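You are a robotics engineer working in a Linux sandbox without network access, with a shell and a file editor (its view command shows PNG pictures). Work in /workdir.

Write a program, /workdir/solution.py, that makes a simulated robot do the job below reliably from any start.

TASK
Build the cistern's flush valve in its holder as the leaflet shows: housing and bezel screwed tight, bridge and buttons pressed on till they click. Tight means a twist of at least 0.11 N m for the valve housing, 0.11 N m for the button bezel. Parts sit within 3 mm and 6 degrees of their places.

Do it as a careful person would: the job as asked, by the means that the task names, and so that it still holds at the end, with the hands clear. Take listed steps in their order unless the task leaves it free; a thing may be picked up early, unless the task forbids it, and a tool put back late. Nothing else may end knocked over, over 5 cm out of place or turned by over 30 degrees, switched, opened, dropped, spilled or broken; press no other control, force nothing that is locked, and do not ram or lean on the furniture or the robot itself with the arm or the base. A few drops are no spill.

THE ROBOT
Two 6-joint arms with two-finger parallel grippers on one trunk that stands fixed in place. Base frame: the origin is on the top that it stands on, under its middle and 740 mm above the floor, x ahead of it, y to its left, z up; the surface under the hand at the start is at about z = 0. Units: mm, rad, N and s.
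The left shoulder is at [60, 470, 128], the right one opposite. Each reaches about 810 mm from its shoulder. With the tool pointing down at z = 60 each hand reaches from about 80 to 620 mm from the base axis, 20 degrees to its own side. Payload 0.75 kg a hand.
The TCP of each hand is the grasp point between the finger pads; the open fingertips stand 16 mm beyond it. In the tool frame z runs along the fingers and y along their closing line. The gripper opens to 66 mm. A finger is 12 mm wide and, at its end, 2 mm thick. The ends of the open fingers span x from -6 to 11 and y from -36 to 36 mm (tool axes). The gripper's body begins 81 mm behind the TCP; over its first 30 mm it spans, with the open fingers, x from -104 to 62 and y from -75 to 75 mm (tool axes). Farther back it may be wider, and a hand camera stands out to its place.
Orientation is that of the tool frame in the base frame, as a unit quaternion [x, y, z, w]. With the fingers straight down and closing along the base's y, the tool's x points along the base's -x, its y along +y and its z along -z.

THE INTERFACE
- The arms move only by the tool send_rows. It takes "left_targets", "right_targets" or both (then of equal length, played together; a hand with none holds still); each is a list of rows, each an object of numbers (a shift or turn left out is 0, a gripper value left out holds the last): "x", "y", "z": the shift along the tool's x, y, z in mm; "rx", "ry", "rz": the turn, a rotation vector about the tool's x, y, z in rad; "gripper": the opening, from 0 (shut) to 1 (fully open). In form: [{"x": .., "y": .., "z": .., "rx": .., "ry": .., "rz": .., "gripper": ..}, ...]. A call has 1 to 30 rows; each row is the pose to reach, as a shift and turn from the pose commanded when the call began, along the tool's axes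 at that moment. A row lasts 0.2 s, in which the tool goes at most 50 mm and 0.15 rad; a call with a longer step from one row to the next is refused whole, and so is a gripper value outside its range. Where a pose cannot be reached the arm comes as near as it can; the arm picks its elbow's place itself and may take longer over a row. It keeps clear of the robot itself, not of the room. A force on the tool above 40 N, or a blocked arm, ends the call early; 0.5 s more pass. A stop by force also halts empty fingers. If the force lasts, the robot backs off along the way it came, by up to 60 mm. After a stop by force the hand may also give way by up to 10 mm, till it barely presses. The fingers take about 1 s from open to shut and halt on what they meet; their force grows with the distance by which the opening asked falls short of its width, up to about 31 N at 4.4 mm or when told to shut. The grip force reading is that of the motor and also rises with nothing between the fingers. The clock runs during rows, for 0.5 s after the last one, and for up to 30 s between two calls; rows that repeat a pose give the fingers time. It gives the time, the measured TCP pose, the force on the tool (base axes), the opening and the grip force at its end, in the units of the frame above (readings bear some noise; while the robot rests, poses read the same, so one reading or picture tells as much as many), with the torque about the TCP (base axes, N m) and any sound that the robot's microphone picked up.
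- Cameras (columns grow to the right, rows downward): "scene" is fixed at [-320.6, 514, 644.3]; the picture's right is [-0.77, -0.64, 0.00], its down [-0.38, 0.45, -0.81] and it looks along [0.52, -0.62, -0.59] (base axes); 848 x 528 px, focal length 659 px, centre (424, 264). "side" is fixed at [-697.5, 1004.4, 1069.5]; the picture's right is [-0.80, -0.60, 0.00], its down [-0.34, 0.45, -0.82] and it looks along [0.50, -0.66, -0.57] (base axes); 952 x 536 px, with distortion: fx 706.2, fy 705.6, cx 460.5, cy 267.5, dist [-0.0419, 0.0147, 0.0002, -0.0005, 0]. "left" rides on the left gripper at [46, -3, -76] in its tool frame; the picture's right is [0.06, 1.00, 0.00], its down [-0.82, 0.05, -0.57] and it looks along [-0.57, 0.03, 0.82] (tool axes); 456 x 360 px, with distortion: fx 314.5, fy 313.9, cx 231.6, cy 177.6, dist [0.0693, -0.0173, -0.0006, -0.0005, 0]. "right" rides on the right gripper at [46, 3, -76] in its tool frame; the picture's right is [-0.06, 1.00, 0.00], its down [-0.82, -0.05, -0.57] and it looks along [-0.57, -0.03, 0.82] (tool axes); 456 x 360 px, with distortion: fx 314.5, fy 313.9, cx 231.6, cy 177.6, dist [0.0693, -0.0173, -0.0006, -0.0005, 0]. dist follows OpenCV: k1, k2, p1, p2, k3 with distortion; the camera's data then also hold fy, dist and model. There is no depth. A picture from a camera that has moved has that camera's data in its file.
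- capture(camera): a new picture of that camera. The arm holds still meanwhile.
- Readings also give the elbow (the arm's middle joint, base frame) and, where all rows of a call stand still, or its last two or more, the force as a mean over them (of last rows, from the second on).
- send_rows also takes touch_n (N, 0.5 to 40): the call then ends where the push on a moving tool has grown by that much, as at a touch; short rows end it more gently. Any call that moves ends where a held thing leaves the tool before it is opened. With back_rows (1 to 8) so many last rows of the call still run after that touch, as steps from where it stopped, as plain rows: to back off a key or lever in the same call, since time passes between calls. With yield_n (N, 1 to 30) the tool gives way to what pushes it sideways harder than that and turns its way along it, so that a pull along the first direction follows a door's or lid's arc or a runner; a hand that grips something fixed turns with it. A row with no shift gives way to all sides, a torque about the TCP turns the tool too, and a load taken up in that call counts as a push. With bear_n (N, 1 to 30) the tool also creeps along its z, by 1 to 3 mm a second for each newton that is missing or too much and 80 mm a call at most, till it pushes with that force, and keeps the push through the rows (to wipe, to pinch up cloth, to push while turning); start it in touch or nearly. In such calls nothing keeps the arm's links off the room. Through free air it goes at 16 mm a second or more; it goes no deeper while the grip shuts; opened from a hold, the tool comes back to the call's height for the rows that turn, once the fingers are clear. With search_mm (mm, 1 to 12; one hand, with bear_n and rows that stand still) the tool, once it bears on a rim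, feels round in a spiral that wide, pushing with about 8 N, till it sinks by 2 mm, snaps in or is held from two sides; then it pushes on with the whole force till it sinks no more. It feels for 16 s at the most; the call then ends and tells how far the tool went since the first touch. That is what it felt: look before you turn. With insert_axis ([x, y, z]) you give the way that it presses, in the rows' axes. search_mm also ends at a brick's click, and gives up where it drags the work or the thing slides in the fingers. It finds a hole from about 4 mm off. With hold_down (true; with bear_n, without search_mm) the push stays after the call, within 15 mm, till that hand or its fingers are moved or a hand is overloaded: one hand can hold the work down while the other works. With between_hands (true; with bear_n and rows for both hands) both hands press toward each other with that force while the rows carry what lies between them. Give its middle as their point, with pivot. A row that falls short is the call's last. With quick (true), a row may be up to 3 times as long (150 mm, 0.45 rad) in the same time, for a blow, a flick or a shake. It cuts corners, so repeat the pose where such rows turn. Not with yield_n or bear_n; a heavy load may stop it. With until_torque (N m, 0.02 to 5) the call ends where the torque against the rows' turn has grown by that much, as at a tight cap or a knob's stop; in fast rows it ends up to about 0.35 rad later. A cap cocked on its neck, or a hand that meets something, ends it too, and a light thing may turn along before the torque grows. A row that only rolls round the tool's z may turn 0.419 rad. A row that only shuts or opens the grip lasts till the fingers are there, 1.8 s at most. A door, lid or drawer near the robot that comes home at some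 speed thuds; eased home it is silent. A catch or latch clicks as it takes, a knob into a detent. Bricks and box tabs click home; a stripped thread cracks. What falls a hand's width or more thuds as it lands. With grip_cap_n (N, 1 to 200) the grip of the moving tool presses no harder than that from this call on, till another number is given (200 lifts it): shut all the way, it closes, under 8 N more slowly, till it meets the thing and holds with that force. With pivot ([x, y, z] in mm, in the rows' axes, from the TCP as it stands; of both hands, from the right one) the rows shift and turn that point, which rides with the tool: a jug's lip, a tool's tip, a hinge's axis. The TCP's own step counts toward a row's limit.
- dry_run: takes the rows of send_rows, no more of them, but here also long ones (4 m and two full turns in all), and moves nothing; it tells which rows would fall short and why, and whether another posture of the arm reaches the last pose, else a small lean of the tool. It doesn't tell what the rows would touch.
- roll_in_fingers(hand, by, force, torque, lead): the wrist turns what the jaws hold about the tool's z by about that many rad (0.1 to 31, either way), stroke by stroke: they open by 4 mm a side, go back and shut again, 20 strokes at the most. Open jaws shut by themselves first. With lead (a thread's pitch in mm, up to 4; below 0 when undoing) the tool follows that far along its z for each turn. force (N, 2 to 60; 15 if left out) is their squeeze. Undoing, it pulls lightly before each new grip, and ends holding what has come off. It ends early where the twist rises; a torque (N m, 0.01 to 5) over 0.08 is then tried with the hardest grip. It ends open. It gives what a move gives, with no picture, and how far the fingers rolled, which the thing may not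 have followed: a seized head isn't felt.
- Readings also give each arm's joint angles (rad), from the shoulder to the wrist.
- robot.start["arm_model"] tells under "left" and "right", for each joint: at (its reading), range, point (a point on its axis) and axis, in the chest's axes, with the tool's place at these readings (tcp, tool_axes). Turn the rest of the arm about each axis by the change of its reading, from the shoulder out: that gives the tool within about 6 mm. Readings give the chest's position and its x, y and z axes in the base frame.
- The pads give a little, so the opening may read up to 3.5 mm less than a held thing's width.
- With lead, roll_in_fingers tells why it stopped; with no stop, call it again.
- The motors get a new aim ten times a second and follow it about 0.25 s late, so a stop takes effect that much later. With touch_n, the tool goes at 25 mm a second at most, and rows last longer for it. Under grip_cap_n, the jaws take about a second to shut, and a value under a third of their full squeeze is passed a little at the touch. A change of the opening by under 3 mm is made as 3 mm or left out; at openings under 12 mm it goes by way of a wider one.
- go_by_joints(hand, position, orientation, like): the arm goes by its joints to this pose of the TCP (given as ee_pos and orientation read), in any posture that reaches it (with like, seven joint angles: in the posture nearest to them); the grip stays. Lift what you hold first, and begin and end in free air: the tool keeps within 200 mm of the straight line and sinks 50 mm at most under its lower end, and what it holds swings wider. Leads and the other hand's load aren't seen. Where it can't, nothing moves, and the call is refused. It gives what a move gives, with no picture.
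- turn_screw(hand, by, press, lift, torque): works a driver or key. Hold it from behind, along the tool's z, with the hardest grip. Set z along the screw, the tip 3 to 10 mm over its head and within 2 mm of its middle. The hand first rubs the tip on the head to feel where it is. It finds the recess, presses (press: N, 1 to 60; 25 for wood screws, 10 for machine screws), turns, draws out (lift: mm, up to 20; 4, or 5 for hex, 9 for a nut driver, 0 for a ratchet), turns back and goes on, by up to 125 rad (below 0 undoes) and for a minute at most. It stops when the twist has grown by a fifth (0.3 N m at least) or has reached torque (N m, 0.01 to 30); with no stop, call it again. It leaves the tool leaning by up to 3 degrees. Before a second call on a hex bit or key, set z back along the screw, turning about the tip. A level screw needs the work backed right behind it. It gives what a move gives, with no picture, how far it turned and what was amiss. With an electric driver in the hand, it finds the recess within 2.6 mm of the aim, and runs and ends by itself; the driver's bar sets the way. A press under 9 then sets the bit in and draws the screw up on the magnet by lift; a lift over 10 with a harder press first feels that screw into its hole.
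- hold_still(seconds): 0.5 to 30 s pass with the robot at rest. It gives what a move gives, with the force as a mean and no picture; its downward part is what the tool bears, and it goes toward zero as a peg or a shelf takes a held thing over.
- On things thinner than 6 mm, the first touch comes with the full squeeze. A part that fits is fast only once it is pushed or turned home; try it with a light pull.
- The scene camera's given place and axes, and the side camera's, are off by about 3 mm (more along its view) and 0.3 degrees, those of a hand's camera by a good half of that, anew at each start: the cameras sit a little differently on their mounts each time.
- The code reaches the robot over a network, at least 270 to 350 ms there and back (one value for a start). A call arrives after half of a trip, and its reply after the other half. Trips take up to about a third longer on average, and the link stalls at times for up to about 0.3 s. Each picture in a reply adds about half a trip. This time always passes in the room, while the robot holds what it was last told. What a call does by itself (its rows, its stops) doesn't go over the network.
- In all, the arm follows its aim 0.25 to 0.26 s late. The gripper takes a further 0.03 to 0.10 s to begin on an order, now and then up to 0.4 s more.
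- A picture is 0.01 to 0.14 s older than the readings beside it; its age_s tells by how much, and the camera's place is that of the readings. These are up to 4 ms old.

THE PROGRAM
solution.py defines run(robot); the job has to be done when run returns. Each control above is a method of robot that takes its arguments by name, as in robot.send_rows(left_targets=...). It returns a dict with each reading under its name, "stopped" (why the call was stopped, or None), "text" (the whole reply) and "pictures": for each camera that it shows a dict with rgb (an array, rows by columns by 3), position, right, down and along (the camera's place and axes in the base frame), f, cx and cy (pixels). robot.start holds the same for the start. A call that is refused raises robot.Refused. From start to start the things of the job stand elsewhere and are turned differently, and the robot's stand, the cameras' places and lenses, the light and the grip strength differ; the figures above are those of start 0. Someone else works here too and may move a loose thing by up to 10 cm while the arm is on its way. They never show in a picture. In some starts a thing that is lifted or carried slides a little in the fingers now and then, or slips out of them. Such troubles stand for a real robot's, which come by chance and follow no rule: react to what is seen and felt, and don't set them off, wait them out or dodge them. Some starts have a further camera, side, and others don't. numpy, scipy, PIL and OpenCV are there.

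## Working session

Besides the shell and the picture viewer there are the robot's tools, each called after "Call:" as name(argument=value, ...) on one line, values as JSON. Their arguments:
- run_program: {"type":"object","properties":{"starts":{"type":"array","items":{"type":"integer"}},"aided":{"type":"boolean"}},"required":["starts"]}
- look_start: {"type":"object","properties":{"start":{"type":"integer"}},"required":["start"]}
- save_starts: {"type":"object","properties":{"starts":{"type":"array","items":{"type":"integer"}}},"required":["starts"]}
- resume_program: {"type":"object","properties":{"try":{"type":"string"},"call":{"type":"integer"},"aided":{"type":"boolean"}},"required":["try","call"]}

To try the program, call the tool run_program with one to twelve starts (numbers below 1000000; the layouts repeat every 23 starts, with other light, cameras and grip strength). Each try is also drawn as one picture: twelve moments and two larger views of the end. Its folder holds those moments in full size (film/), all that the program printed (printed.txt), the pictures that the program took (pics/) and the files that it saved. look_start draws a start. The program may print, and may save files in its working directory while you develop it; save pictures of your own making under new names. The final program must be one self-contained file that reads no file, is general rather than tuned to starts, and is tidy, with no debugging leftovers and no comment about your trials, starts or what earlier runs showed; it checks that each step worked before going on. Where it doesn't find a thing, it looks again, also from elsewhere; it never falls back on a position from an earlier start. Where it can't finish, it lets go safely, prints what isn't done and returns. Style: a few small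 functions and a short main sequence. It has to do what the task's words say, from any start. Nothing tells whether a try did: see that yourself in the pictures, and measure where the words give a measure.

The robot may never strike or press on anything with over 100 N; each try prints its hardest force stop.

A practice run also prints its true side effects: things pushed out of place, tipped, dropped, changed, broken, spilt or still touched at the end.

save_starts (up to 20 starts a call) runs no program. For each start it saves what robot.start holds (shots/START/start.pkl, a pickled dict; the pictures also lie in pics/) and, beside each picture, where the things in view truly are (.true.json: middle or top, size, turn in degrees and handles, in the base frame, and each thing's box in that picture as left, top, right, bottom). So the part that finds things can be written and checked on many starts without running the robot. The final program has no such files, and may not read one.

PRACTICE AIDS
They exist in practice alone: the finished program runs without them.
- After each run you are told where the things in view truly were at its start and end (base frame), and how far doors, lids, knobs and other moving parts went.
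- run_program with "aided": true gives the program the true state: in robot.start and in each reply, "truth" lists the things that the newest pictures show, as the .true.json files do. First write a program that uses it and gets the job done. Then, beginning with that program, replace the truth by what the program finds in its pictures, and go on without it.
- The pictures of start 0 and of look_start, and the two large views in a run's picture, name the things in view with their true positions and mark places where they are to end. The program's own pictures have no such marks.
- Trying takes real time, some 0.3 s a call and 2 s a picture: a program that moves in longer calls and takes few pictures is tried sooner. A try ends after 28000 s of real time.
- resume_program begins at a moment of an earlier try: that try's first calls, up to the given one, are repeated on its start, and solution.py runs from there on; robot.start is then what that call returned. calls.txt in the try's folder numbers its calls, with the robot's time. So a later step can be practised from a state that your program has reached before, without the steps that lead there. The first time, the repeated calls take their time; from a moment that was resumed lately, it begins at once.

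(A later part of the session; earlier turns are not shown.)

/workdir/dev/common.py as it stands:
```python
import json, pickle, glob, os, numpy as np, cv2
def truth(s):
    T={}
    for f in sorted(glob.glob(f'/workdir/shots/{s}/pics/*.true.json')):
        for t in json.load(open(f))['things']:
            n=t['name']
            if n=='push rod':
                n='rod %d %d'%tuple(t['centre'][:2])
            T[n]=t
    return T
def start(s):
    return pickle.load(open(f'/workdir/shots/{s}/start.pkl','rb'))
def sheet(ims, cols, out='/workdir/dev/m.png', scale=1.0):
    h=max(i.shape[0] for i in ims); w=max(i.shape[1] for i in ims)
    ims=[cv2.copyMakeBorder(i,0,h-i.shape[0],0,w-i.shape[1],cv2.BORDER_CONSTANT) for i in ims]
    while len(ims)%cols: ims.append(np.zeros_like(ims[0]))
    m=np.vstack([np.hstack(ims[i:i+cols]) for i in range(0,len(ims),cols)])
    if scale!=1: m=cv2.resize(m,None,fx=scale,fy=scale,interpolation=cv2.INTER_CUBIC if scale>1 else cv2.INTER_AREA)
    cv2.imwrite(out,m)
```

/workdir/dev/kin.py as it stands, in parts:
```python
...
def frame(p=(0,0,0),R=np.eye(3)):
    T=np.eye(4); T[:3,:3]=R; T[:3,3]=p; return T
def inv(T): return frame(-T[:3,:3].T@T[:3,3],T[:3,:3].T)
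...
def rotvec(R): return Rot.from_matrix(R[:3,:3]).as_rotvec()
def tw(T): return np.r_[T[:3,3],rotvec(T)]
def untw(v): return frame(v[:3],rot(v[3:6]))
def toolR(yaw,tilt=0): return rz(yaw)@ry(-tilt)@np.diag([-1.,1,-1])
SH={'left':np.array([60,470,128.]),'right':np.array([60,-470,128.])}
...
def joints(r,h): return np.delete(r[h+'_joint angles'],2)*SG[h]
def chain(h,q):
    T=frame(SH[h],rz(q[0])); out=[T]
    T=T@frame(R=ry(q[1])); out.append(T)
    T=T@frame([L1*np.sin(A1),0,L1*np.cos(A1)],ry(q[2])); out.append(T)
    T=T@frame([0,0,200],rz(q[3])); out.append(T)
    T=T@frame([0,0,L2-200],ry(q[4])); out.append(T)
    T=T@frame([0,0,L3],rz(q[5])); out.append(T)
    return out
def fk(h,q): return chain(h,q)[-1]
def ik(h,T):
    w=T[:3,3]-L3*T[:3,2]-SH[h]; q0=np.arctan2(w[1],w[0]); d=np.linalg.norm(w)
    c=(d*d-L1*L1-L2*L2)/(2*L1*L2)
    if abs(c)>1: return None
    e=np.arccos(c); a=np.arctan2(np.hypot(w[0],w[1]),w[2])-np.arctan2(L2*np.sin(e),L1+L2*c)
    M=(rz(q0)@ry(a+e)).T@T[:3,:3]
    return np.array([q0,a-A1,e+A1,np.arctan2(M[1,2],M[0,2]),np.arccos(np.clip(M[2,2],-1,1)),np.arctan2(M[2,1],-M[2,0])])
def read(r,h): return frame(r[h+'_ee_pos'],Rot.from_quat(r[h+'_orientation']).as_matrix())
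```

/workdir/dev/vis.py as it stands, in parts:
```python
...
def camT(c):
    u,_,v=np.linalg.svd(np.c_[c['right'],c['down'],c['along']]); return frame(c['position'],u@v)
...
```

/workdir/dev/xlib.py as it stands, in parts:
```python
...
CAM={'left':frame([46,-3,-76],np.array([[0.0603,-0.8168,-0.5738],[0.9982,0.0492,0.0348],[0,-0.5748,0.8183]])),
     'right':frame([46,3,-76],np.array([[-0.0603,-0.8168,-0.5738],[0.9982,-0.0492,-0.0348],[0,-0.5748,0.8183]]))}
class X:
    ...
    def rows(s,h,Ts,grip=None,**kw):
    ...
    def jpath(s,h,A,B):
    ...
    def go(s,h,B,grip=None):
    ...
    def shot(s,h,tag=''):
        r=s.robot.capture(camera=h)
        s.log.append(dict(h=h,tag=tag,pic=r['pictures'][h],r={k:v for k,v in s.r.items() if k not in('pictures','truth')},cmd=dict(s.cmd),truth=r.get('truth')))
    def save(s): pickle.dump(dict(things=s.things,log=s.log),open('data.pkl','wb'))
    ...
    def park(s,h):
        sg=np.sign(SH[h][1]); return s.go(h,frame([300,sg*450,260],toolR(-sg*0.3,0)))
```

View /workdir/dev/m.png

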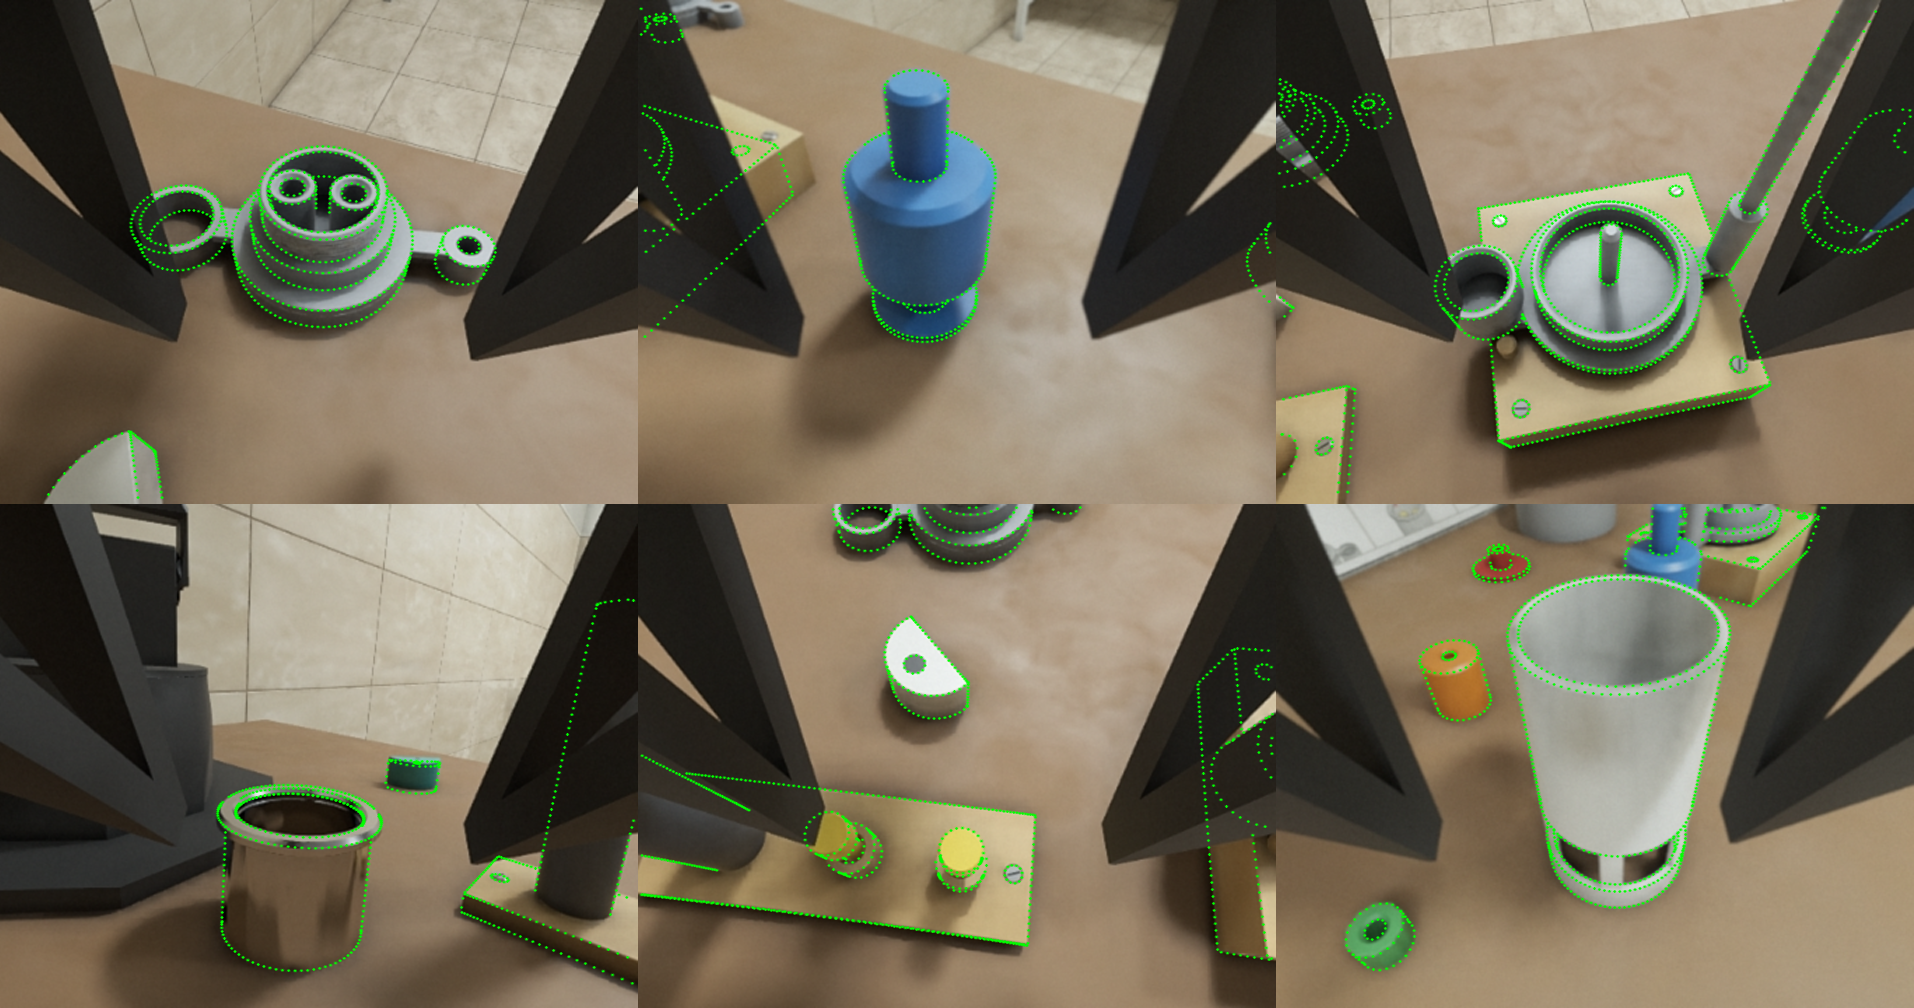

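```bash
cd /workdir/dev; export OMP_NUM_THREADS=1; cat > an1.py <<'EOF'
from common import *
from models import *
from xlib import CAM
np.set_printoptions(precision=2,suppress=True,linewidth=200)
S=pickle.load(open('ba.pkl','rb'))
for si,s in enumerate(S):
  for h in SH:
    L=[l for l in s['log'] if l['h']==h and l['tag']=='valve outlet']; R=[]
    for l in L:
        Tr=read(l['r'],h); Tt=inv(l['C'])@inv(CAM[h]); q=joints(l['r'],h)
        e=np.r_[Tt[:3,3]-Tr[:3,3],np.degrees(rotvec(Tt[:3,:3]@Tr[:3,:3].T))]
        qt=ik(h,Tt)
        if qt is None: continue
        R.append(np.r_[e,np.degrees(qt-q),tw(inv(CAM[h])@inv(Tr)@camT(l['pic']))[:3]])
        if si==0 and h=='left' and len(R)%2: print(q,e,np.degrees(qt-q),np.degrees(q-ik(h,l['cmd'][h])))
    print(si,h,np.mean(R,0),'\n       ',np.std(R,0))
EOF
python3 an1.py
```

```text
[-1.38  0.41  1.29 -0.26  1.34 -1.92] [ 2.9   1.56  1.26 -0.43  0.44 -2.48] [ 0.68  0.   -0.04 -0.77  0.57  3.16] [ 0.08 -0.25 -0.22  0.22  0.46 -0.22]
[-1.58  0.5   1.26  0.25  1.43 -1.77] [ 2.69  3.48 -0.26  1.23  0.82 -2.21] [ 0.61 -0.21  0.49 -0.71  0.19  3.17] [ 0.15  1.17 -0.6  -0.03  0.31 -0.38]
[-1.54  0.43  1.13 -0.05  1.57 -1.53] [ 3.14  3.89  0.78  0.43  0.81 -2.71] [ 0.67 -0.34  0.37 -0.65  0.62  3.27] [ 0.11  0.12 -1.03 -0.37  0.31 -0.14]
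[-1.43  0.42  1.05 -0.22  1.72 -1.22] [ 1.79  3.42  2.5  -0.26  1.58 -2.81] [ 0.81 -0.27  0.18 -1.36  0.82  3.31] [ 0.04  0.06 -0.09 -0.05  0.08  0.1 ]
[-1.52  0.02  1.83  0.04  1.16 -0.29] [ 1.34  5.01 -0.06  0.47  0.47 -2.28] [ 0.66 -0.54  0.7  -0.92  0.27  3.23] [-0.39  1.07 -0.69 -0.27  0.47 -0.17]
[-1.44  0.4   1.17 -0.01  1.85 -0.03] [ 1.25  4.19  2.3   0.42  1.71 -2.43] [ 0.61 -0.34  0.37 -0.76  0.68  3.08] [-0.42 -0.49  0.64 -0.2  -0.53 -0.17]
[-1.43  0.43  1.13 -0.01  1.73  0.01] [ 1.13  4.69  0.21  0.41  1.44 -2.49] [ 0.62 -0.5   0.76 -0.78  0.34  3.08] [-0.26  1.47 -0.62 -0.47  0.18 -0.22]
[-1.43  0.53  0.96  0.01  1.96  0.06] [ 1.4   4.03  2.36  0.45  1.75 -2.37] [ 0.55 -0.47  0.41 -0.68  0.6   3.  ] [ 0.08 -0.04  0.21 -0.43 -0.39  0.03]
[-1.46  0.64  0.97  0.1   1.87  0.33] [ 1.58  4.23  1.41  0.68  1.62 -2.34] [ 0.47 -0.53  0.74 -0.5   0.39  3.01] [ 0.12 -0.03 -0.07 -0.71 -0.1  -0.02]
[-1.37  0.18  1.64 -0.02  1.32  0.36] [ 0.69  6.13  0.35  0.47  0.85 -2.3 ] [ 0.76 -0.58  0.85 -0.82  0.48  3.21] [-0.38  1.24 -0.64 -0.54 -0.06 -0.06]
[-1.44  0.5   1.18  0.05  1.55  0.61] [ 1.53  5.02  0.66  0.43  1.14 -2.38] [ 0.61 -0.67  0.94 -0.82  0.17  2.97] [-0.38  1.65 -1.02  0.06  0.77 -0.37]
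[-1.2  -0.02  1.83 -0.28  1.08  0.84] [ 1.34  3.94 -0.07 -0.19 -0.08 -2.43] [ 0.87 -0.31  0.43 -0.99  0.52  3.57] [-0.14 -0.26  0.44 -0.8   0.    0.01]
[-1.19 -0.02  2.19 -0.74  0.55  1.18] [ 1.36  3.39 -0.27 -0.41 -0.69 -1.54] [ 0.72 -0.27  0.49 -1.34  0.54  3.45] [-0.36 -0.67  0.11 -0.58  0.06  0.28]
[-1.44  0.42  1.12  0.28  1.62  1.46] [ 3.15  5.13  0.38  1.04  1.01 -2.34] [ 0.81 -0.64  0.91 -0.77  0.13  3.23] [-0.41  0.11 -1.   -0.56  0.76 -0.33]
[-1.5   0.39  1.42  0.33  1.21  1.87] [ 3.78  5.01  0.18  1.12  0.36 -2.09] [ 0.69 -0.52  0.75 -0.76  0.01  3.16] [-0.1  -0.25  0.3  -0.49  0.21  0.44]
[-1.04  0.6   1.01 -0.46  1.71  1.93] [ 2.27  3.86  2.98 -1.47  0.76 -2.32] [ 0.69 -0.17  0.24 -0.86  0.77  3.2 ] [-0.08  0.07  0.03 -0.14 -0.03 -0.21]
[-1.33  0.52  1.03  0.13  1.56  1.98] [ 3.83  4.84  1.08  0.65  0.61 -2.45] [ 0.77 -0.52  0.73 -0.57  0.27  3.18] [-0.   -0.01 -0.09  0.03 -0.01  0.08]
[-0.84  0.48  1.59 -0.88  1.41  2.06] [ 1.84  3.31  2.72 -2.44 -0.09 -1.15] [ 0.83 -0.31  0.57 -0.87  0.5   3.24] [-0.08  2.01 -0.72 -0.47  0.71  0.66]
0 left [ 2.13  4.11  1.05  0.05  0.86 -2.28  0.69 -0.41  0.55 -0.85  0.42  3.18  0.18 -1.31 -0.62] 
        [0.94 0.91 1.13 0.92 0.61 0.32 0.1  0.21 0.34 0.22 0.28 0.14 0.31 0.46 0.46]
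0 right [-2.5   0.89  2.28  1.53  2.31 -2.33 -0.68 -0.78  0.94  2.78 -1.24  1.01 -0.02  0.01  0.49] 
        [4.66 2.53 1.65 0.33 0.52 0.74 0.32 0.3  0.4  0.24 0.3  0.42 0.44 0.5  0.46]
1 left [ 0.28 -3.03 -0.01 -0.14 -1.98 -1.76 -0.83  0.24 -0.52  1.85 -0.49  0.61  0.16 -1.17 -0.87] 
        [2.39 2.11 2.   0.29 0.28 0.44 0.23 0.61 1.14 0.24 0.51 0.36 0.46 0.61 0.56]
1 right [ 5.47 -7.66  0.13 -0.87  0.9   2.92 -1.12  0.21 -0.32  0.56  1.9  -3.91 -0.21 -0.01  0.59] 
        [1.51 2.61 1.98 1.32 0.72 0.31 0.43 1.09 1.96 0.68 1.03 0.89 0.5  0.43 0.49]
```

```bash
cd /workdir/dev; export OMP_NUM_THREADS=1; cat > an2.py <<'EOF'
from common import *
from models import *
from scipy.optimize import least_squares
np.set_printoptions(precision=2,suppress=True,linewidth=200)
S=pickle.load(open('ba.pkl','rb'))
def grav(h,q):
    F=chain(h,q); pts=[(F[1][:3,3]*.3+F[2][:3,3]*.7,.8,1),((F[2][:3,3]+F[4][:3,3])/2,.74,2),(F[4][:3,3]*.55+F[5][:3,3]*.45,.7,4),(app(F[5],[-70,0,-120]),.1,5)]
    ax=[2,1,1,2,1,2]
    return np.array([sum(np.cross(p-F[j][:3,3],[0,0,-9.81e-3*m])@F[j][:3,ax[j]] for p,m,k in pts if k>=j) for j in range(6)])
for si,s in enumerate(S):
  for h in SH:
    L=[l for l in s['log'] if l['h']==h]
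    CM=np.mean([inv(read(l['r'],h))@camT(l['pic']) for l in L],0); u,_,v=np.linalg.svd(CM[:3,:3]); CM[:3,:3]=u@v
    qp=None
    for l in L:
        l['q']=ik(h,camT(l['pic'])@inv(CM)); l['g']=grav(h,l['q']); l['dir']=np.sign(l['q']-qp) if qp is not None else 0*l['q']; qp=l['q']
        l['Wh']=np.linalg.cholesky(np.linalg.inv(l['cov']*2+np.diag([.3]*3+[.002]*3)**2)).T
    def res(p,use,raw=False):
        p=p*use; R=[]
        for l in L:
            q=l['q']+np.radians(p[:6]+p[12:18]*l['g']+p[18:24]*l['dir']+p[30:36]*np.tanh(l['g']/.03)+p[36:42]*np.sin(l['q'])+p[42:48]*np.cos(l['q']))
            B=frame(SH[h])@untw(p[24:30]*[1,1,1,.01745,.01745,.01745])@frame(-SH[h])
            E=l['C']@B@fk(h,q)@CM@untw(p[6:12]*[1,1,1,.01745,.01745,.01745])
            R.append(tw(CM@E@inv(CM)) if raw else l['Wh']@tw(E))
        return np.array(R) if raw else np.r_[np.ravel(R),p*.5]
    print('==',si,h,CM[:3,3])
    for name,ix in (('off+cam',[0,1]),('+grav',[0,1,2]),('+dir',[0,1,2,3]),('+base',[0,1,2,3,4]),('+gsign',[0,1,2,3,4,5]),('+ecc',range(8))):
        use=np.repeat([i in ix for i in range(8)],6); idx=np.flatnonzero(use); p=np.zeros(48); r=res(p,use)
        J=np.array([(res(np.eye(48)[i]*.1,use)-r)*10 for i in idx]).T
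        for it in range(6):
            w=1/(1+(r/2)**2) if it else 1+0*r
            p[idx]-=np.linalg.solve((J*w[:,None]).T@J,J.T@(w*r)); r=res(p,use)
        R=res(p,use,True)*[1,1,1,57.3,57.3,57.3]; o=np.array([l['tag']=='valve outlet' for l in L])
        print(name,np.log1p((r/2)**2).sum().round(),R[o].std(0),1.48*np.median(np.abs(R[~o]),0))
        if name=='+gsign': print(p.reshape(8,6)[:6])
EOF
time python3 an2.py
```

```text
== 0 left [ 47.44  -2.9  -75.82]
off+cam 87.0 [0.24 0.35 0.19 0.16 0.11 0.05] [1.34 1.08 0.42 0.2  0.24 0.1 ]
+grav 85.0 [0.23 0.32 0.23 0.15 0.12 0.06] [1.07 1.22 0.6  0.22 0.27 0.1 ]
+dir 83.0 [0.23 0.33 0.24 0.15 0.12 0.06] [1.1  1.05 0.55 0.22 0.27 0.09]
+base 32.0 [0.2  0.18 0.16 0.05 0.06 0.03] [0.19 0.22 0.34 0.11 0.17 0.08]
+gsign 32.0 [0.19 0.18 0.16 0.05 0.06 0.03] [0.2  0.23 0.34 0.11 0.17 0.09]
[[ 0.13 -0.04  0.18 -0.79  0.54  1.37]
 [-0.08  0.9   0.18  0.12 -0.74  1.16]
 [ 0.   -0.01 -0.03  0.05  0.05  0.01]
 [-0.    0.    0.    0.   -0.   -0.01]
 [ 3.33  0.99 -0.65 -0.2   0.05  0.13]
 [ 0.   -0.04  0.18 -0.01  0.    0.18]]
+ecc 31.0 [0.19 0.17 0.16 0.05 0.05 0.03] [0.25 0.14 0.38 0.09 0.15 0.08]
== 0 right [ 45.68   2.91 -75.55]
off+cam 210.0 [0.51 0.91 0.69 0.17 0.15 0.12] [1.5  1.43 0.72 0.45 0.33 0.11]
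+grav 191.0 [0.4  0.67 0.51 0.19 0.2  0.11] [1.45 1.23 0.56 0.51 0.42 0.14]
+dir 186.0 [0.43 0.7  0.44 0.18 0.19 0.1 ] [1.25 1.25 0.45 0.52 0.42 0.14]
+base 43.0 [0.22 0.19 0.2  0.06 0.09 0.04] [0.4  0.26 0.24 0.17 0.09 0.06]
+gsign 43.0 [0.21 0.19 0.2  0.05 0.09 0.04] [0.39 0.26 0.24 0.16 0.09 0.07]
[[-0.48  0.26  0.14  3.24 -1.5   0.03]
 [-0.68 -0.32 -4.04  0.09 -0.24  0.53]
 [ 0.   -0.    0.01  0.36  0.31  0.01]
 [ 0.    0.   -0.   -0.    0.01 -0.01]
 [-3.62 -2.72  0.72  0.39 -0.48 -0.48]
 [ 0.    0.26  0.14 -0.01 -0.01  0.28]]
+ecc 41.0 [0.19 0.18 0.2  0.05 0.08 0.04] [0.4  0.29 0.27 0.14 0.08 0.08]
== 1 left [ 47.42  -2.86 -75.94]
off+cam 144.0 [0.24 0.3  0.48 0.22 0.18 0.06] [1.19 1.38 0.62 0.29 0.25 0.08]
+grav 144.0 [0.23 0.3  0.46 0.22 0.18 0.06] [1.22 1.39 0.64 0.29 0.25 0.09]
+dir 142.0 [0.21 0.3  0.45 0.22 0.18 0.06] [1.17 1.37 0.63 0.28 0.24 0.09]
+base 51.0 [0.19 0.18 0.3  0.07 0.09 0.04] [0.33 0.26 0.38 0.2  0.15 0.09]
+gsign 51.0 [0.19 0.17 0.3  0.07 0.09 0.04] [0.32 0.25 0.39 0.2  0.15 0.09]
[[-0.23  0.13 -0.1   1.67 -1.    1.27]
 [ 2.42  0.32 -1.91 -0.02  0.07 -0.34]
 [ 0.   -0.01  0.06  0.14 -0.08 -0.02]
 [ 0.   -0.   -0.01 -0.   -0.01  0.01]
 [-3.59 -1.21  0.34  0.05 -0.23 -0.23]
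 [ 0.    0.13 -0.1  -0.    0.02 -0.54]]
+ecc 49.0 [0.16 0.17 0.28 0.08 0.09 0.04] [0.3  0.28 0.38 0.17 0.14 0.08]
== 1 right [ 45.67   2.76 -75.47]
off+cam 208.0 [0.72 1.07 0.81 0.45 0.48 0.22] [2.79 3.33 1.03 0.26 0.18 0.26]
+grav 204.0 [0.67 1.04 0.74 0.46 0.49 0.22] [2.56 3.31 1.08 0.29 0.19 0.24]
+dir 203.0 [0.67 1.04 0.73 0.46 0.49 0.22] [2.47 3.26 1.09 0.29 0.19 0.25]
+base 84.0 [0.65 0.75 0.65 0.38 0.48 0.2 ] [0.56 0.46 0.47 0.09 0.15 0.26]
+gsign 83.0 [0.65 0.75 0.64 0.38 0.48 0.2 ] [0.56 0.5  0.48 0.09 0.15 0.26]
[[-0.1  -0.06  0.33  0.79  1.35 -2.75]
 [-2.14 -1.32 -3.44 -0.08  0.35 -0.42]
 [ 0.   -0.01 -0.06 -0.   -0.    0.03]
 [-0.01 -0.01 -0.01 -0.   -0.01 -0.04]
 [ 6.75 -1.18 -0.59 -0.09 -0.19 -0.1 ]
 [ 0.   -0.06  0.33 -0.    0.01  1.21]]
+ecc 82.0 [0.65 0.75 0.64 0.38 0.48 0.21] [0.53 0.51 0.45 0.07 0.15 0.21]
real	0m14.220s
user	0m13.872s
sys	0m0.187s
```

```bash
cd /workdir; cat > solution.py <<'EOF'
import sys; sys.path.insert(0,'/workdir/dev')
from xlib import *
def run(robot):
    x=X(robot); rec=[]
    for h in SH:
        T=x.cmd[h].copy(); T[:3,3]+=[-40,np.sign(SH[h][1])*40,10]
        x.rows(h,x.jpath(h,x.cmd[h],T)); x.park(h)
    for h in SH:
        sg=np.sign(SH[h][1])
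        x.go(h,frame([140,0,200],toolR(-sg*1.4,0.1))); q0=ik(h,x.cmd[h])
        for d in np.r_[np.arange(0,2.5,.25),np.arange(2.5,-2.5,-.25),np.arange(-2.5,1.5,.25)]:
            q=q0+np.radians(d)*np.array([.5,1,-1,.7,.7,.7]); r=x.rows(h,[fk(h,q)])
            r2=robot.hold_still(seconds=1.0) if h=='left' else r
            rec.append((h,q,ik(h,read(r,h)),ik(h,read(r2,h)),joints(r,h),r[h+'_ft_force'],r[h+'_moment']))
        x.go(h,frame([140,sg*100,300],toolR(-sg*1.57,1.0)))
        for g in (1,.75,.5,.3,.15,0,1):
            x.rows(h,[x.cmd[h]]*3,g); x.shot(h,'grip'); print(g,x.r[h+'_width'],end=';')
        x.park(h)
    x.go('right',frame([150,-120,220],toolR(1.57,0)))
    x.go('left',frame([150,30,200],toolR(-1.57,1.0)))
    for yaw in (1.57,0,-1.2):
        x.go('right',frame([150,-120,220],toolR(yaw,0))); x.shot('left','other')
    x.save(); pickle.dump(rec,open('rec.pkl','wb'))
EOF
```

```text
(no output)
```

Call:
run_program(starts=[0,5], aided=true)

```text
start 0: the program ran to its end; ended at 257 s after 184 calls; force stops 0; side effects: none; picture: runs/005_start0/film.png
truly, at the start (base frame, mm): rubber seal middle [89.0, 183.0, 9.0], turned -86.0 degrees; valve piston middle [-16.0, 140.0, 44.0], turned -103.0 degrees; overflow tube middle [170.0, -242.0, 63.0], turned -90.0 degrees; float middle [198.0, 109.0, 18.0], turned -89.0 degrees; stop collar middle [167.0, 282.0, 7.0], turned -62.0 degrees; push rod middle [170.0, -152.0, 30.0], turned -90.0 degrees; push rod middle [170.0, -192.0, 30.0], turned -90.0 degrees; valve housing middle [76.0, 263.0, 55.0], turned -92.0 degrees; valve bridge middle [71.0, -193.0, 17.0], turned -82.0 degrees; button bezel middle [244.0, -350.0, 22.0], turned -86.0 degrees; large flush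 button middle [-43.0, -236.0, 11.0], turned -56.0 degrees; small flush button middle [162.0, -386.0, 11.0], turned -129.0 degrees; leaflet middle [452.0, 127.0, 133.0], turned -74.0 degrees; valve outlet middle [130.0, -6.0, 81.0], turned -90.0 degrees
truly, at the end (base frame, mm): rubber seal middle [89.0, 183.0, 9.0], turned -86.0 degrees; valve piston middle [-16.0, 140.0, 44.0], turned -103.0 degrees; overflow tube middle [170.0, -242.0, 63.0], turned -90.0 degrees; float middle [198.0, 109.0, 18.0], turned -89.0 degrees; stop collar middle [167.0, 282.0, 7.0], turned -62.0 degrees; push rod middle [170.0, -152.0, 30.0], turned -90.0 degrees; push rod middle [170.0, -192.0, 30.0], turned -90.0 degrees; valve housing middle [76.0, 263.0, 55.0], turned -92.0 degrees; valve bridge middle [71.0, -193.0, 17.0], turned -82.0 degrees; button bezel middle [244.0, -350.0, 22.0], turned -86.0 degrees; large flush button middle [-43.0, -236.0, 11.0], turned -56.0 degrees; small flush button middle [162.0, -386.0, 11.0], turned -129.0 degrees; valve outlet middle [130.0, -6.0, 81.0], turned -90.0 degrees; leaflet middle [452.0, 127.0, 133.0], turned -74.0 degrees
1 66.1;0.75 50.2;0.5 33.1;0.3 20.1;0.15 9.9;0 0.0;1 65.7;OFF [-1.52  1.33 12.06  0.01  0.03  0.  ] None []
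1 66.1;0.75 50.2;0.5 33.1;0.3 20.1;0.15 9.9;0 0.0;1 65.7;

start 5: the program ran to its end; ended at 266 s after 184 calls; force stops 0; side effects: none; picture: runs/005_start5/film.png
truly, at the start (base frame, mm): rubber seal middle [252.0, 48.0, 9.0], turned -117.0 degrees; valve piston middle [49.0, 178.0, 44.0], turned -79.0 degrees; overflow tube middle [170.0, -242.0, 63.0], turned -90.0 degrees; float middle [129.0, 125.0, 18.0], turned -70.0 degrees; stop collar middle [92.0, 350.0, 7.0], turned -60.0 degrees; push rod middle [170.0, -152.0, 30.0], turned -90.0 degrees; push rod middle [170.0, -192.0, 30.0], turned -90.0 degrees; valve housing middle [-18.0, 248.0, 55.0], turned -89.0 degrees; valve bridge middle [70.0, -159.0, 17.0], turned -75.0 degrees; button bezel middle [295.0, -336.0, 22.0], turned -99.0 degrees; large flush button middle [142.0, -320.0, 11.0], turned -82.0 degrees; small flush button middle [68.0, -300.0, 11.0], turned -122.0 degrees; leaflet middle [466.0, 29.0, 133.0], turned -85.0 degrees; valve outlet middle [130.0, -6.0, 81.0], turned -90.0 degrees
truly, at the end (base frame, mm): rubber seal middle [252.0, 48.0, 9.0], turned -117.0 degrees; valve piston middle [49.0, 178.0, 44.0], turned -79.0 degrees; overflow tube middle [170.0, -242.0, 63.0], turned -90.0 degrees; float middle [129.0, 125.0, 18.0], turned -70.0 degrees; stop collar middle [92.0, 350.0, 7.0], turned -60.0 degrees; push rod middle [170.0, -152.0, 30.0], turned -90.0 degrees; push rod middle [170.0, -192.0, 30.0], turned -90.0 degrees; valve housing middle [-18.0, 248.0, 55.0], turned -89.0 degrees; valve bridge middle [70.0, -159.0, 17.0], turned -75.0 degrees; button bezel middle [295.0, -336.0, 22.0], turned -99.0 degrees; large flush button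 middle [142.0, -320.0, 11.0], turned -82.0 degrees; small flush button middle [68.0, -300.0, 11.0], turned -122.0 degrees; valve outlet middle [130.0, -6.0, 81.0], turned -90.0 degrees; leaflet middle [466.0, 29.0, 133.0], turned -85.0 degrees
1 66.0;0.75 49.9;0.5 33.0;0.3 20.0;0.15 9.9;0 0.0;1 66.0;OFF [-0.95  0.2  12.81  0.01  0.03  0.  ] None []
1 66.0;0.75 49.9;0.5 33.0;0.3 20.0;0.15 9.9;0 0.0;1 66.0;
```

```bash
cd /workdir/dev; cat >> common.py <<'EOF'
def plot(series,title='',w=300,h=220,line=True):
    im=np.full((h,w,3),255,np.uint8); X=np.hstack([s[0] for s in series]); Y=np.hstack([s[1] for s in series])
    x0,x1,y0,y1=X.min(),X.max()+1e-9,Y.min(),Y.max()+1e-9
    for (x,y),col in zip(series,[(200,0,0),(0,0,220),(0,150,0),(0,0,0),(200,0,200),(0,160,200)]*3):
        p=np.c_[10+(np.array(x)-x0)/(x1-x0)*(w-20),h-20-(np.array(y)-y0)/(y1-y0)*(h-40)].astype(np.int32)
        if line: cv2.polylines(im,[p],False,col,1,cv2.LINE_AA)
        for q in p: cv2.circle(im,tuple(map(int,q)),2,col,-1)
    cv2.putText(im,title,(5,13),0,.42,(0,0,0)); cv2.putText(im,'x %.2f..%.2f y %.2f..%.2f'%(x0,x1,y0,y1),(5,h-4),0,.42,(0,0,0))
    return im
EOF
python3 - <<'EOF'
from common import *
ims=[]
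for s in (0,5):
  rec=pickle.load(open(f'../runs/005_start{s}/rec.pkl','rb'))
  for h in ('left','right'):
    R=[r for r in rec if r[0]==h]; c,a,b=[np.degrees(np.array([r[i] for r in R])-R[0][1]) for i in (1,2,3)]
    for j in range(6): ims.append(plot([(c[:,j],a[:,j]),(c[:,j],b[:,j])],f'{s} {h} j{j}'))
sheet(ims,6)
D=pickle.load(open(f'../runs/005_start5/data.pkl','rb')); L=D['log']
sheet([np.clip(L[i]['pic']['rgb'][::-1,::-1,::-1]*1.5,0,255).astype(np.uint8) for i in (0,2,4,5,9,14,15,16)],4,'m2.png')
EOF
```

```text
(no output)
```

View /workdir/dev/m.png

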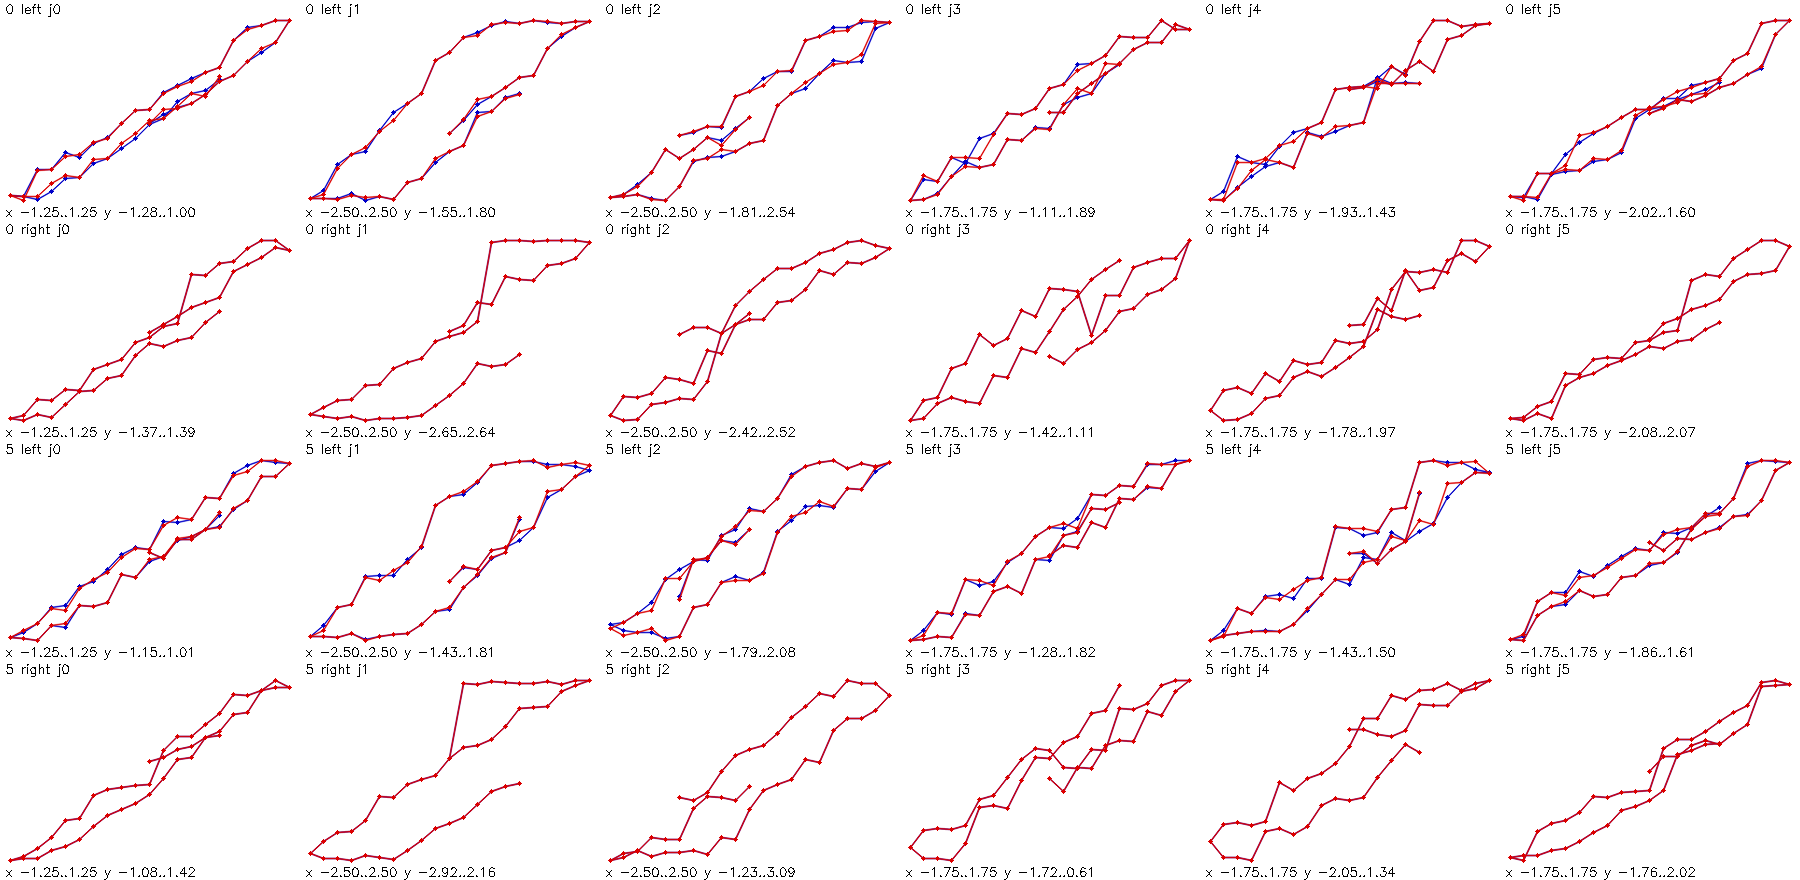

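View /workdir/dev/m2.png

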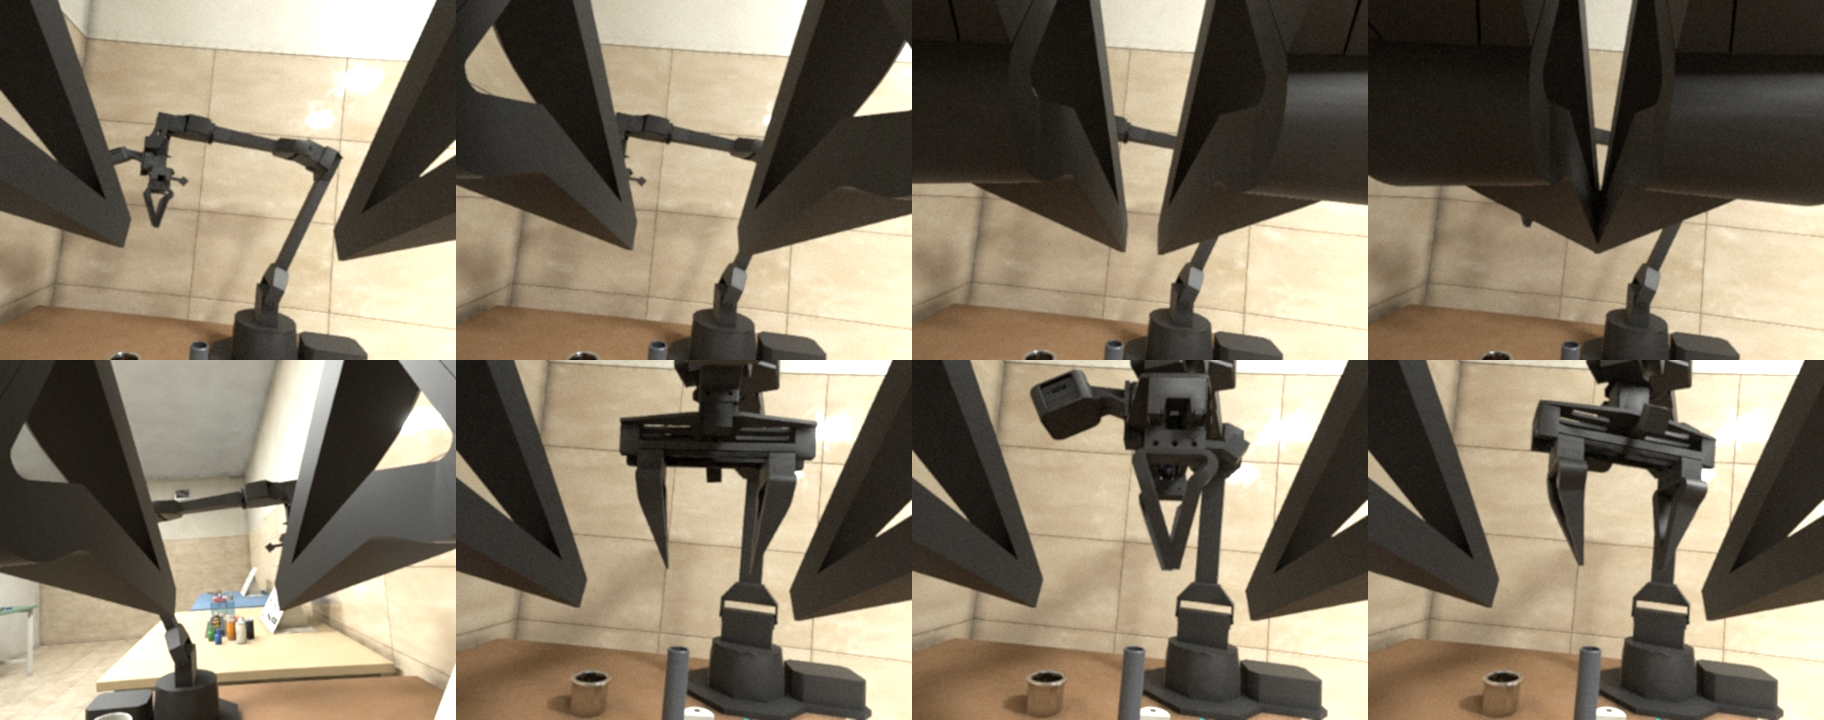

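```bash
cd /workdir/dev; cat >> kin.py <<'EOF'
def jacobian(h,q,p=None):
    F=chain(h,q); p=F[-1][:3,3] if p is None else p
    return np.array([np.r_[np.cross(T[:3,a],p-T[:3,3]),T[:3,a]] for T,a in zip(F,(2,1,1,2,1,2))]).T
EOF
python3 - <<'EOF'
from common import *
from kin import *
np.set_printoptions(precision=2,suppress=True,linewidth=200)
ims=[]
for s in (0,3):
  D=pickle.load(open(f'../runs/004_start{s}/data.pkl','rb'))
  for h in ('left','right'):
    L=[l for l in D['log'] if l['h']==h]; d=[];tau=[];tau2=[]
    for l in L:
        q=ik(h,read(l['r'],h)); dq=ik(h,l['cmd'][h])-q
        if np.abs(dq).max()<1e-6: break
        J=jacobian(h,q); d.append(dq); tau.append(J.T@np.r_[np.array(l['r'][h+'_ft_force'])/1000,l['r'][h+'_moment']])
        J=jacobian(h,q,chain(h,q)[4][:3,3]); tau2.append(J.T@np.r_[np.array(l['r'][h+'_ft_force'])/1000,l['r'][h+'_moment']])
    d=np.array(d);tau=np.array(tau);tau2=np.array(tau2)
    if len(d)<8: continue
    for t in (tau,tau2): print(s,h,len(d),np.array([np.polyfit(d[:,j],t[:,j],1)[0] for j in range(6)]),np.array([np.corrcoef(d[:,j],t[:,j])[0,1] for j in range(6)]))
    for j in range(6): ims.append(plot([(np.degrees(d[:,j]),tau[:,j]),(np.degrees(d[:,j]),tau2[:,j])],f'{s} {h} j{j}',line=False))
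sheet(ims,6)
EOF
```

```text
0 left 28 [  12.68  -25.5  -202.15    2.66   31.55    0.92] [ 0.15 -0.29 -0.81  0.12  0.2   0.17]
0 left 28 [ -14.36 -110.98  -98.38   -1.83  -17.41    0.92] [-0.45 -0.85 -0.79 -0.22 -0.63  0.17]
0 right 49 [ -14.4   -10.02 -150.47   -4.39  110.07   -0.28] [-0.08 -0.22 -0.75 -0.12  0.46 -0.03]
0 right 49 [-22.95 -87.91 -61.64  -6.41 -15.44  -0.28] [-0.43 -0.86 -0.67 -0.39 -0.49 -0.03]
3 left 30 [   3.11  -19.34 -140.66   -4.05   48.26    0.14] [ 0.14 -0.34 -0.73 -0.12  0.35  0.06]
3 left 30 [ -1.81 -80.83 -69.96  -7.72 -13.45   0.14] [-0.19 -0.83 -0.72 -0.64 -0.5   0.06]
3 right 61 [ -15.74    0.37 -156.57   -7.94   91.68   -0.88] [-0.1   0.   -0.61 -0.29  0.33 -0.19]
3 right 61 [ -13.69 -114.4   -64.87   -2.66  -11.41   -0.88] [-0.25 -0.85 -0.69 -0.25 -0.49 -0.19]
```

View /workdir/dev/m.png

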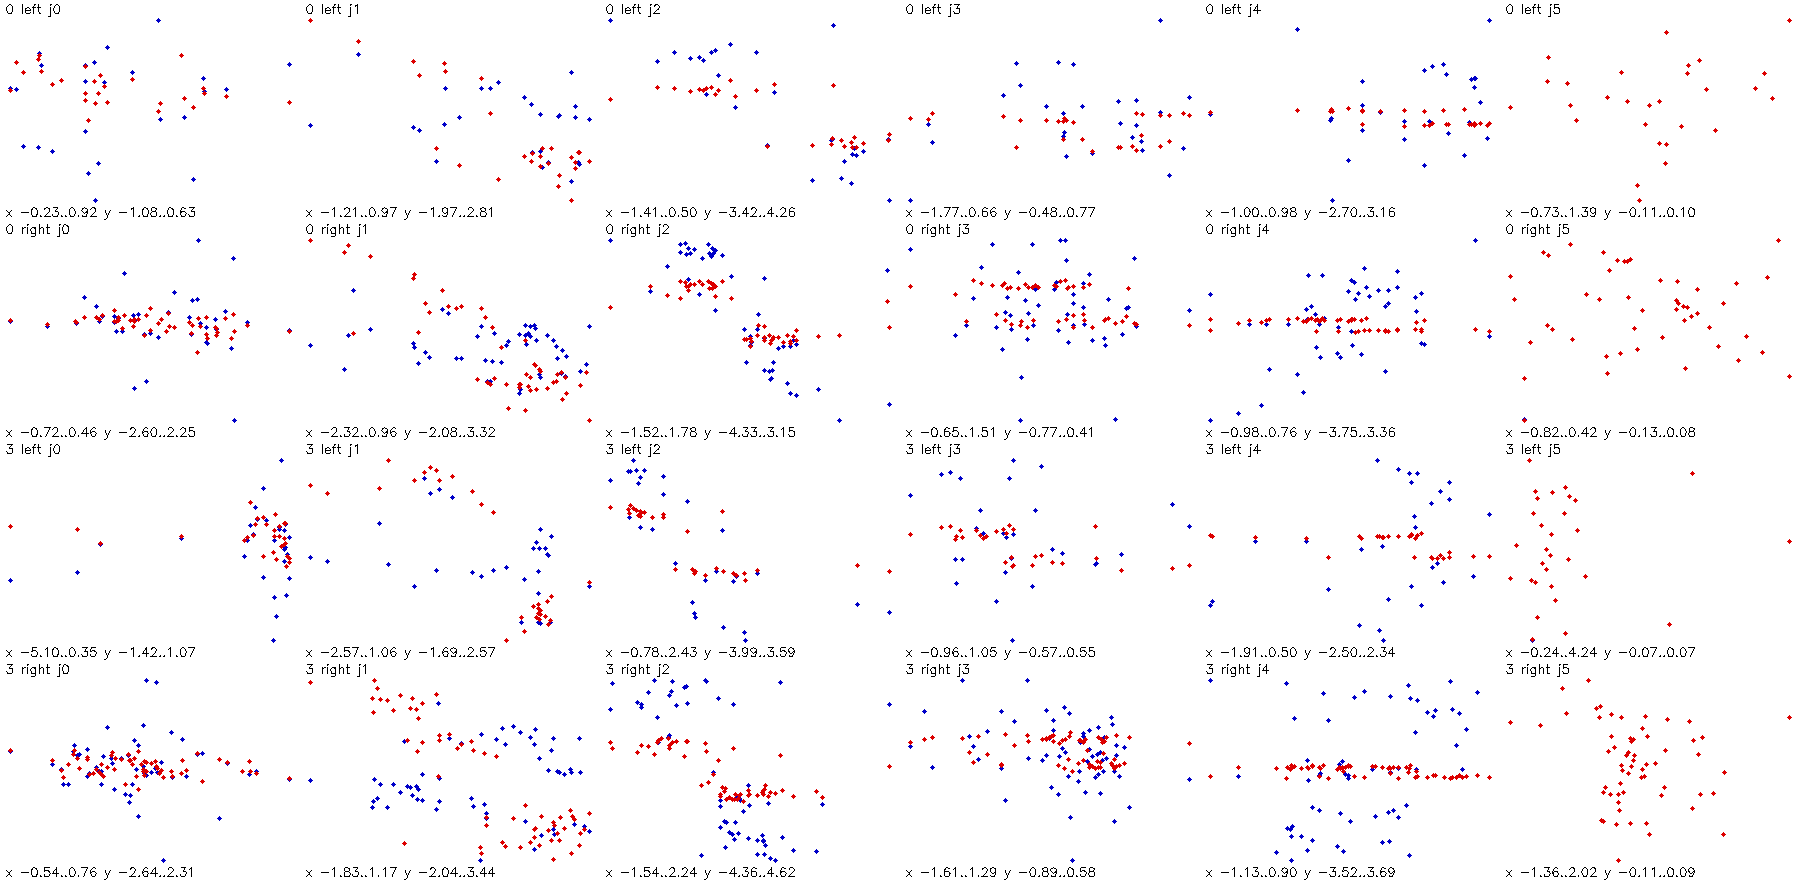

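```bash
cd /workdir; cat > solution.py <<'EOF'
import sys; sys.path.insert(0,'/workdir/dev')
from xlib import *
def run(robot):
    sys.stdout=open('log.txt','w',buffering=1)
    x=X(robot); rec=[]
    for h in SH:
        T=x.cmd[h].copy(); T[:3,3]+=[-40,np.sign(SH[h][1])*40,10]
        x.rows(h,x.jpath(h,x.cmd[h],T)); x.park(h)
    h='left'
    def tau(r):
        q=ik(h,read(r,h)); return jacobian(h,q,chain(h,q)[4][:3,3]).T@np.r_[np.array(r[h+'_ft_force'])/1000,r[h+'_moment']]
    def send(tag,rows,**kw):
        r=x.r=robot.send_rows(left_targets=rows,**kw); rec.append((tag,read(r,h),joints(r,h),tau(r),r[h+'_ft_force'],r[h+'_moment']))
        return r
    def show(tag,r):
        print(tag,r['time_s'],r[h+'_ee_pos'],np.degrees(joints(r,h)),r[h+'_ft_force'],r[h+'_moment'],tau(r),{k:v for k,v in r.items() if k not in robot.start and 'allow' not in k},r['stopped'])
    x.go(h,frame([90,-35,200],toolR(-1.51,0)),0)
    send('',[{'y':6}])
    for i in range(25): send('y1',[{'y':.2}])
    for i in range(25): send('y3',[{'y':.2}]*4)
    send('',[{'rz':.05}])
    for i in range(20): send('r1',[{'rz':.002}])
    for i in range(20): send('r3',[{'rz':.002}]*4)
    send('',[{'z':20}])
    for i in range(25): send('z1',[{'z':.3}])
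    x.cmd[h]=read(x.r,h); x.rows(h,x.jpath(h,x.cmd[h],frame([172,-30,160],toolR(-1.35,0)))); x.rows(h,x.jpath(h,x.cmd[h],frame([172,-30,70],toolR(-1.35,0))))
    show('above',x.r)
    for i in range(16): show('down',send('d',[{'z':5}]*3))
    for i in range(16): show('up',send('u',[{'z':-5}]*3))
    show('touch',send('',[{'z':3*i+3} for i in range(20)],touch_n=3))
    show('still',send('',[{}]*3))
    show('bear',send('',[{}]*10,bear_n=10))
    show('still',send('',[{}]*3))
    show('bear25',send('',[{}]*20,bear_n=25))
    show('still',send('',[{}]*3))
    for i in range(8): show('up',send('u',[{'z':-10}]*3))
    show('search',send('',[{}]*3,bear_n=12,search_mm=3))
    pickle.dump(rec,open('rec.pkl','wb'))
EOF
```

```text
(no output)
```

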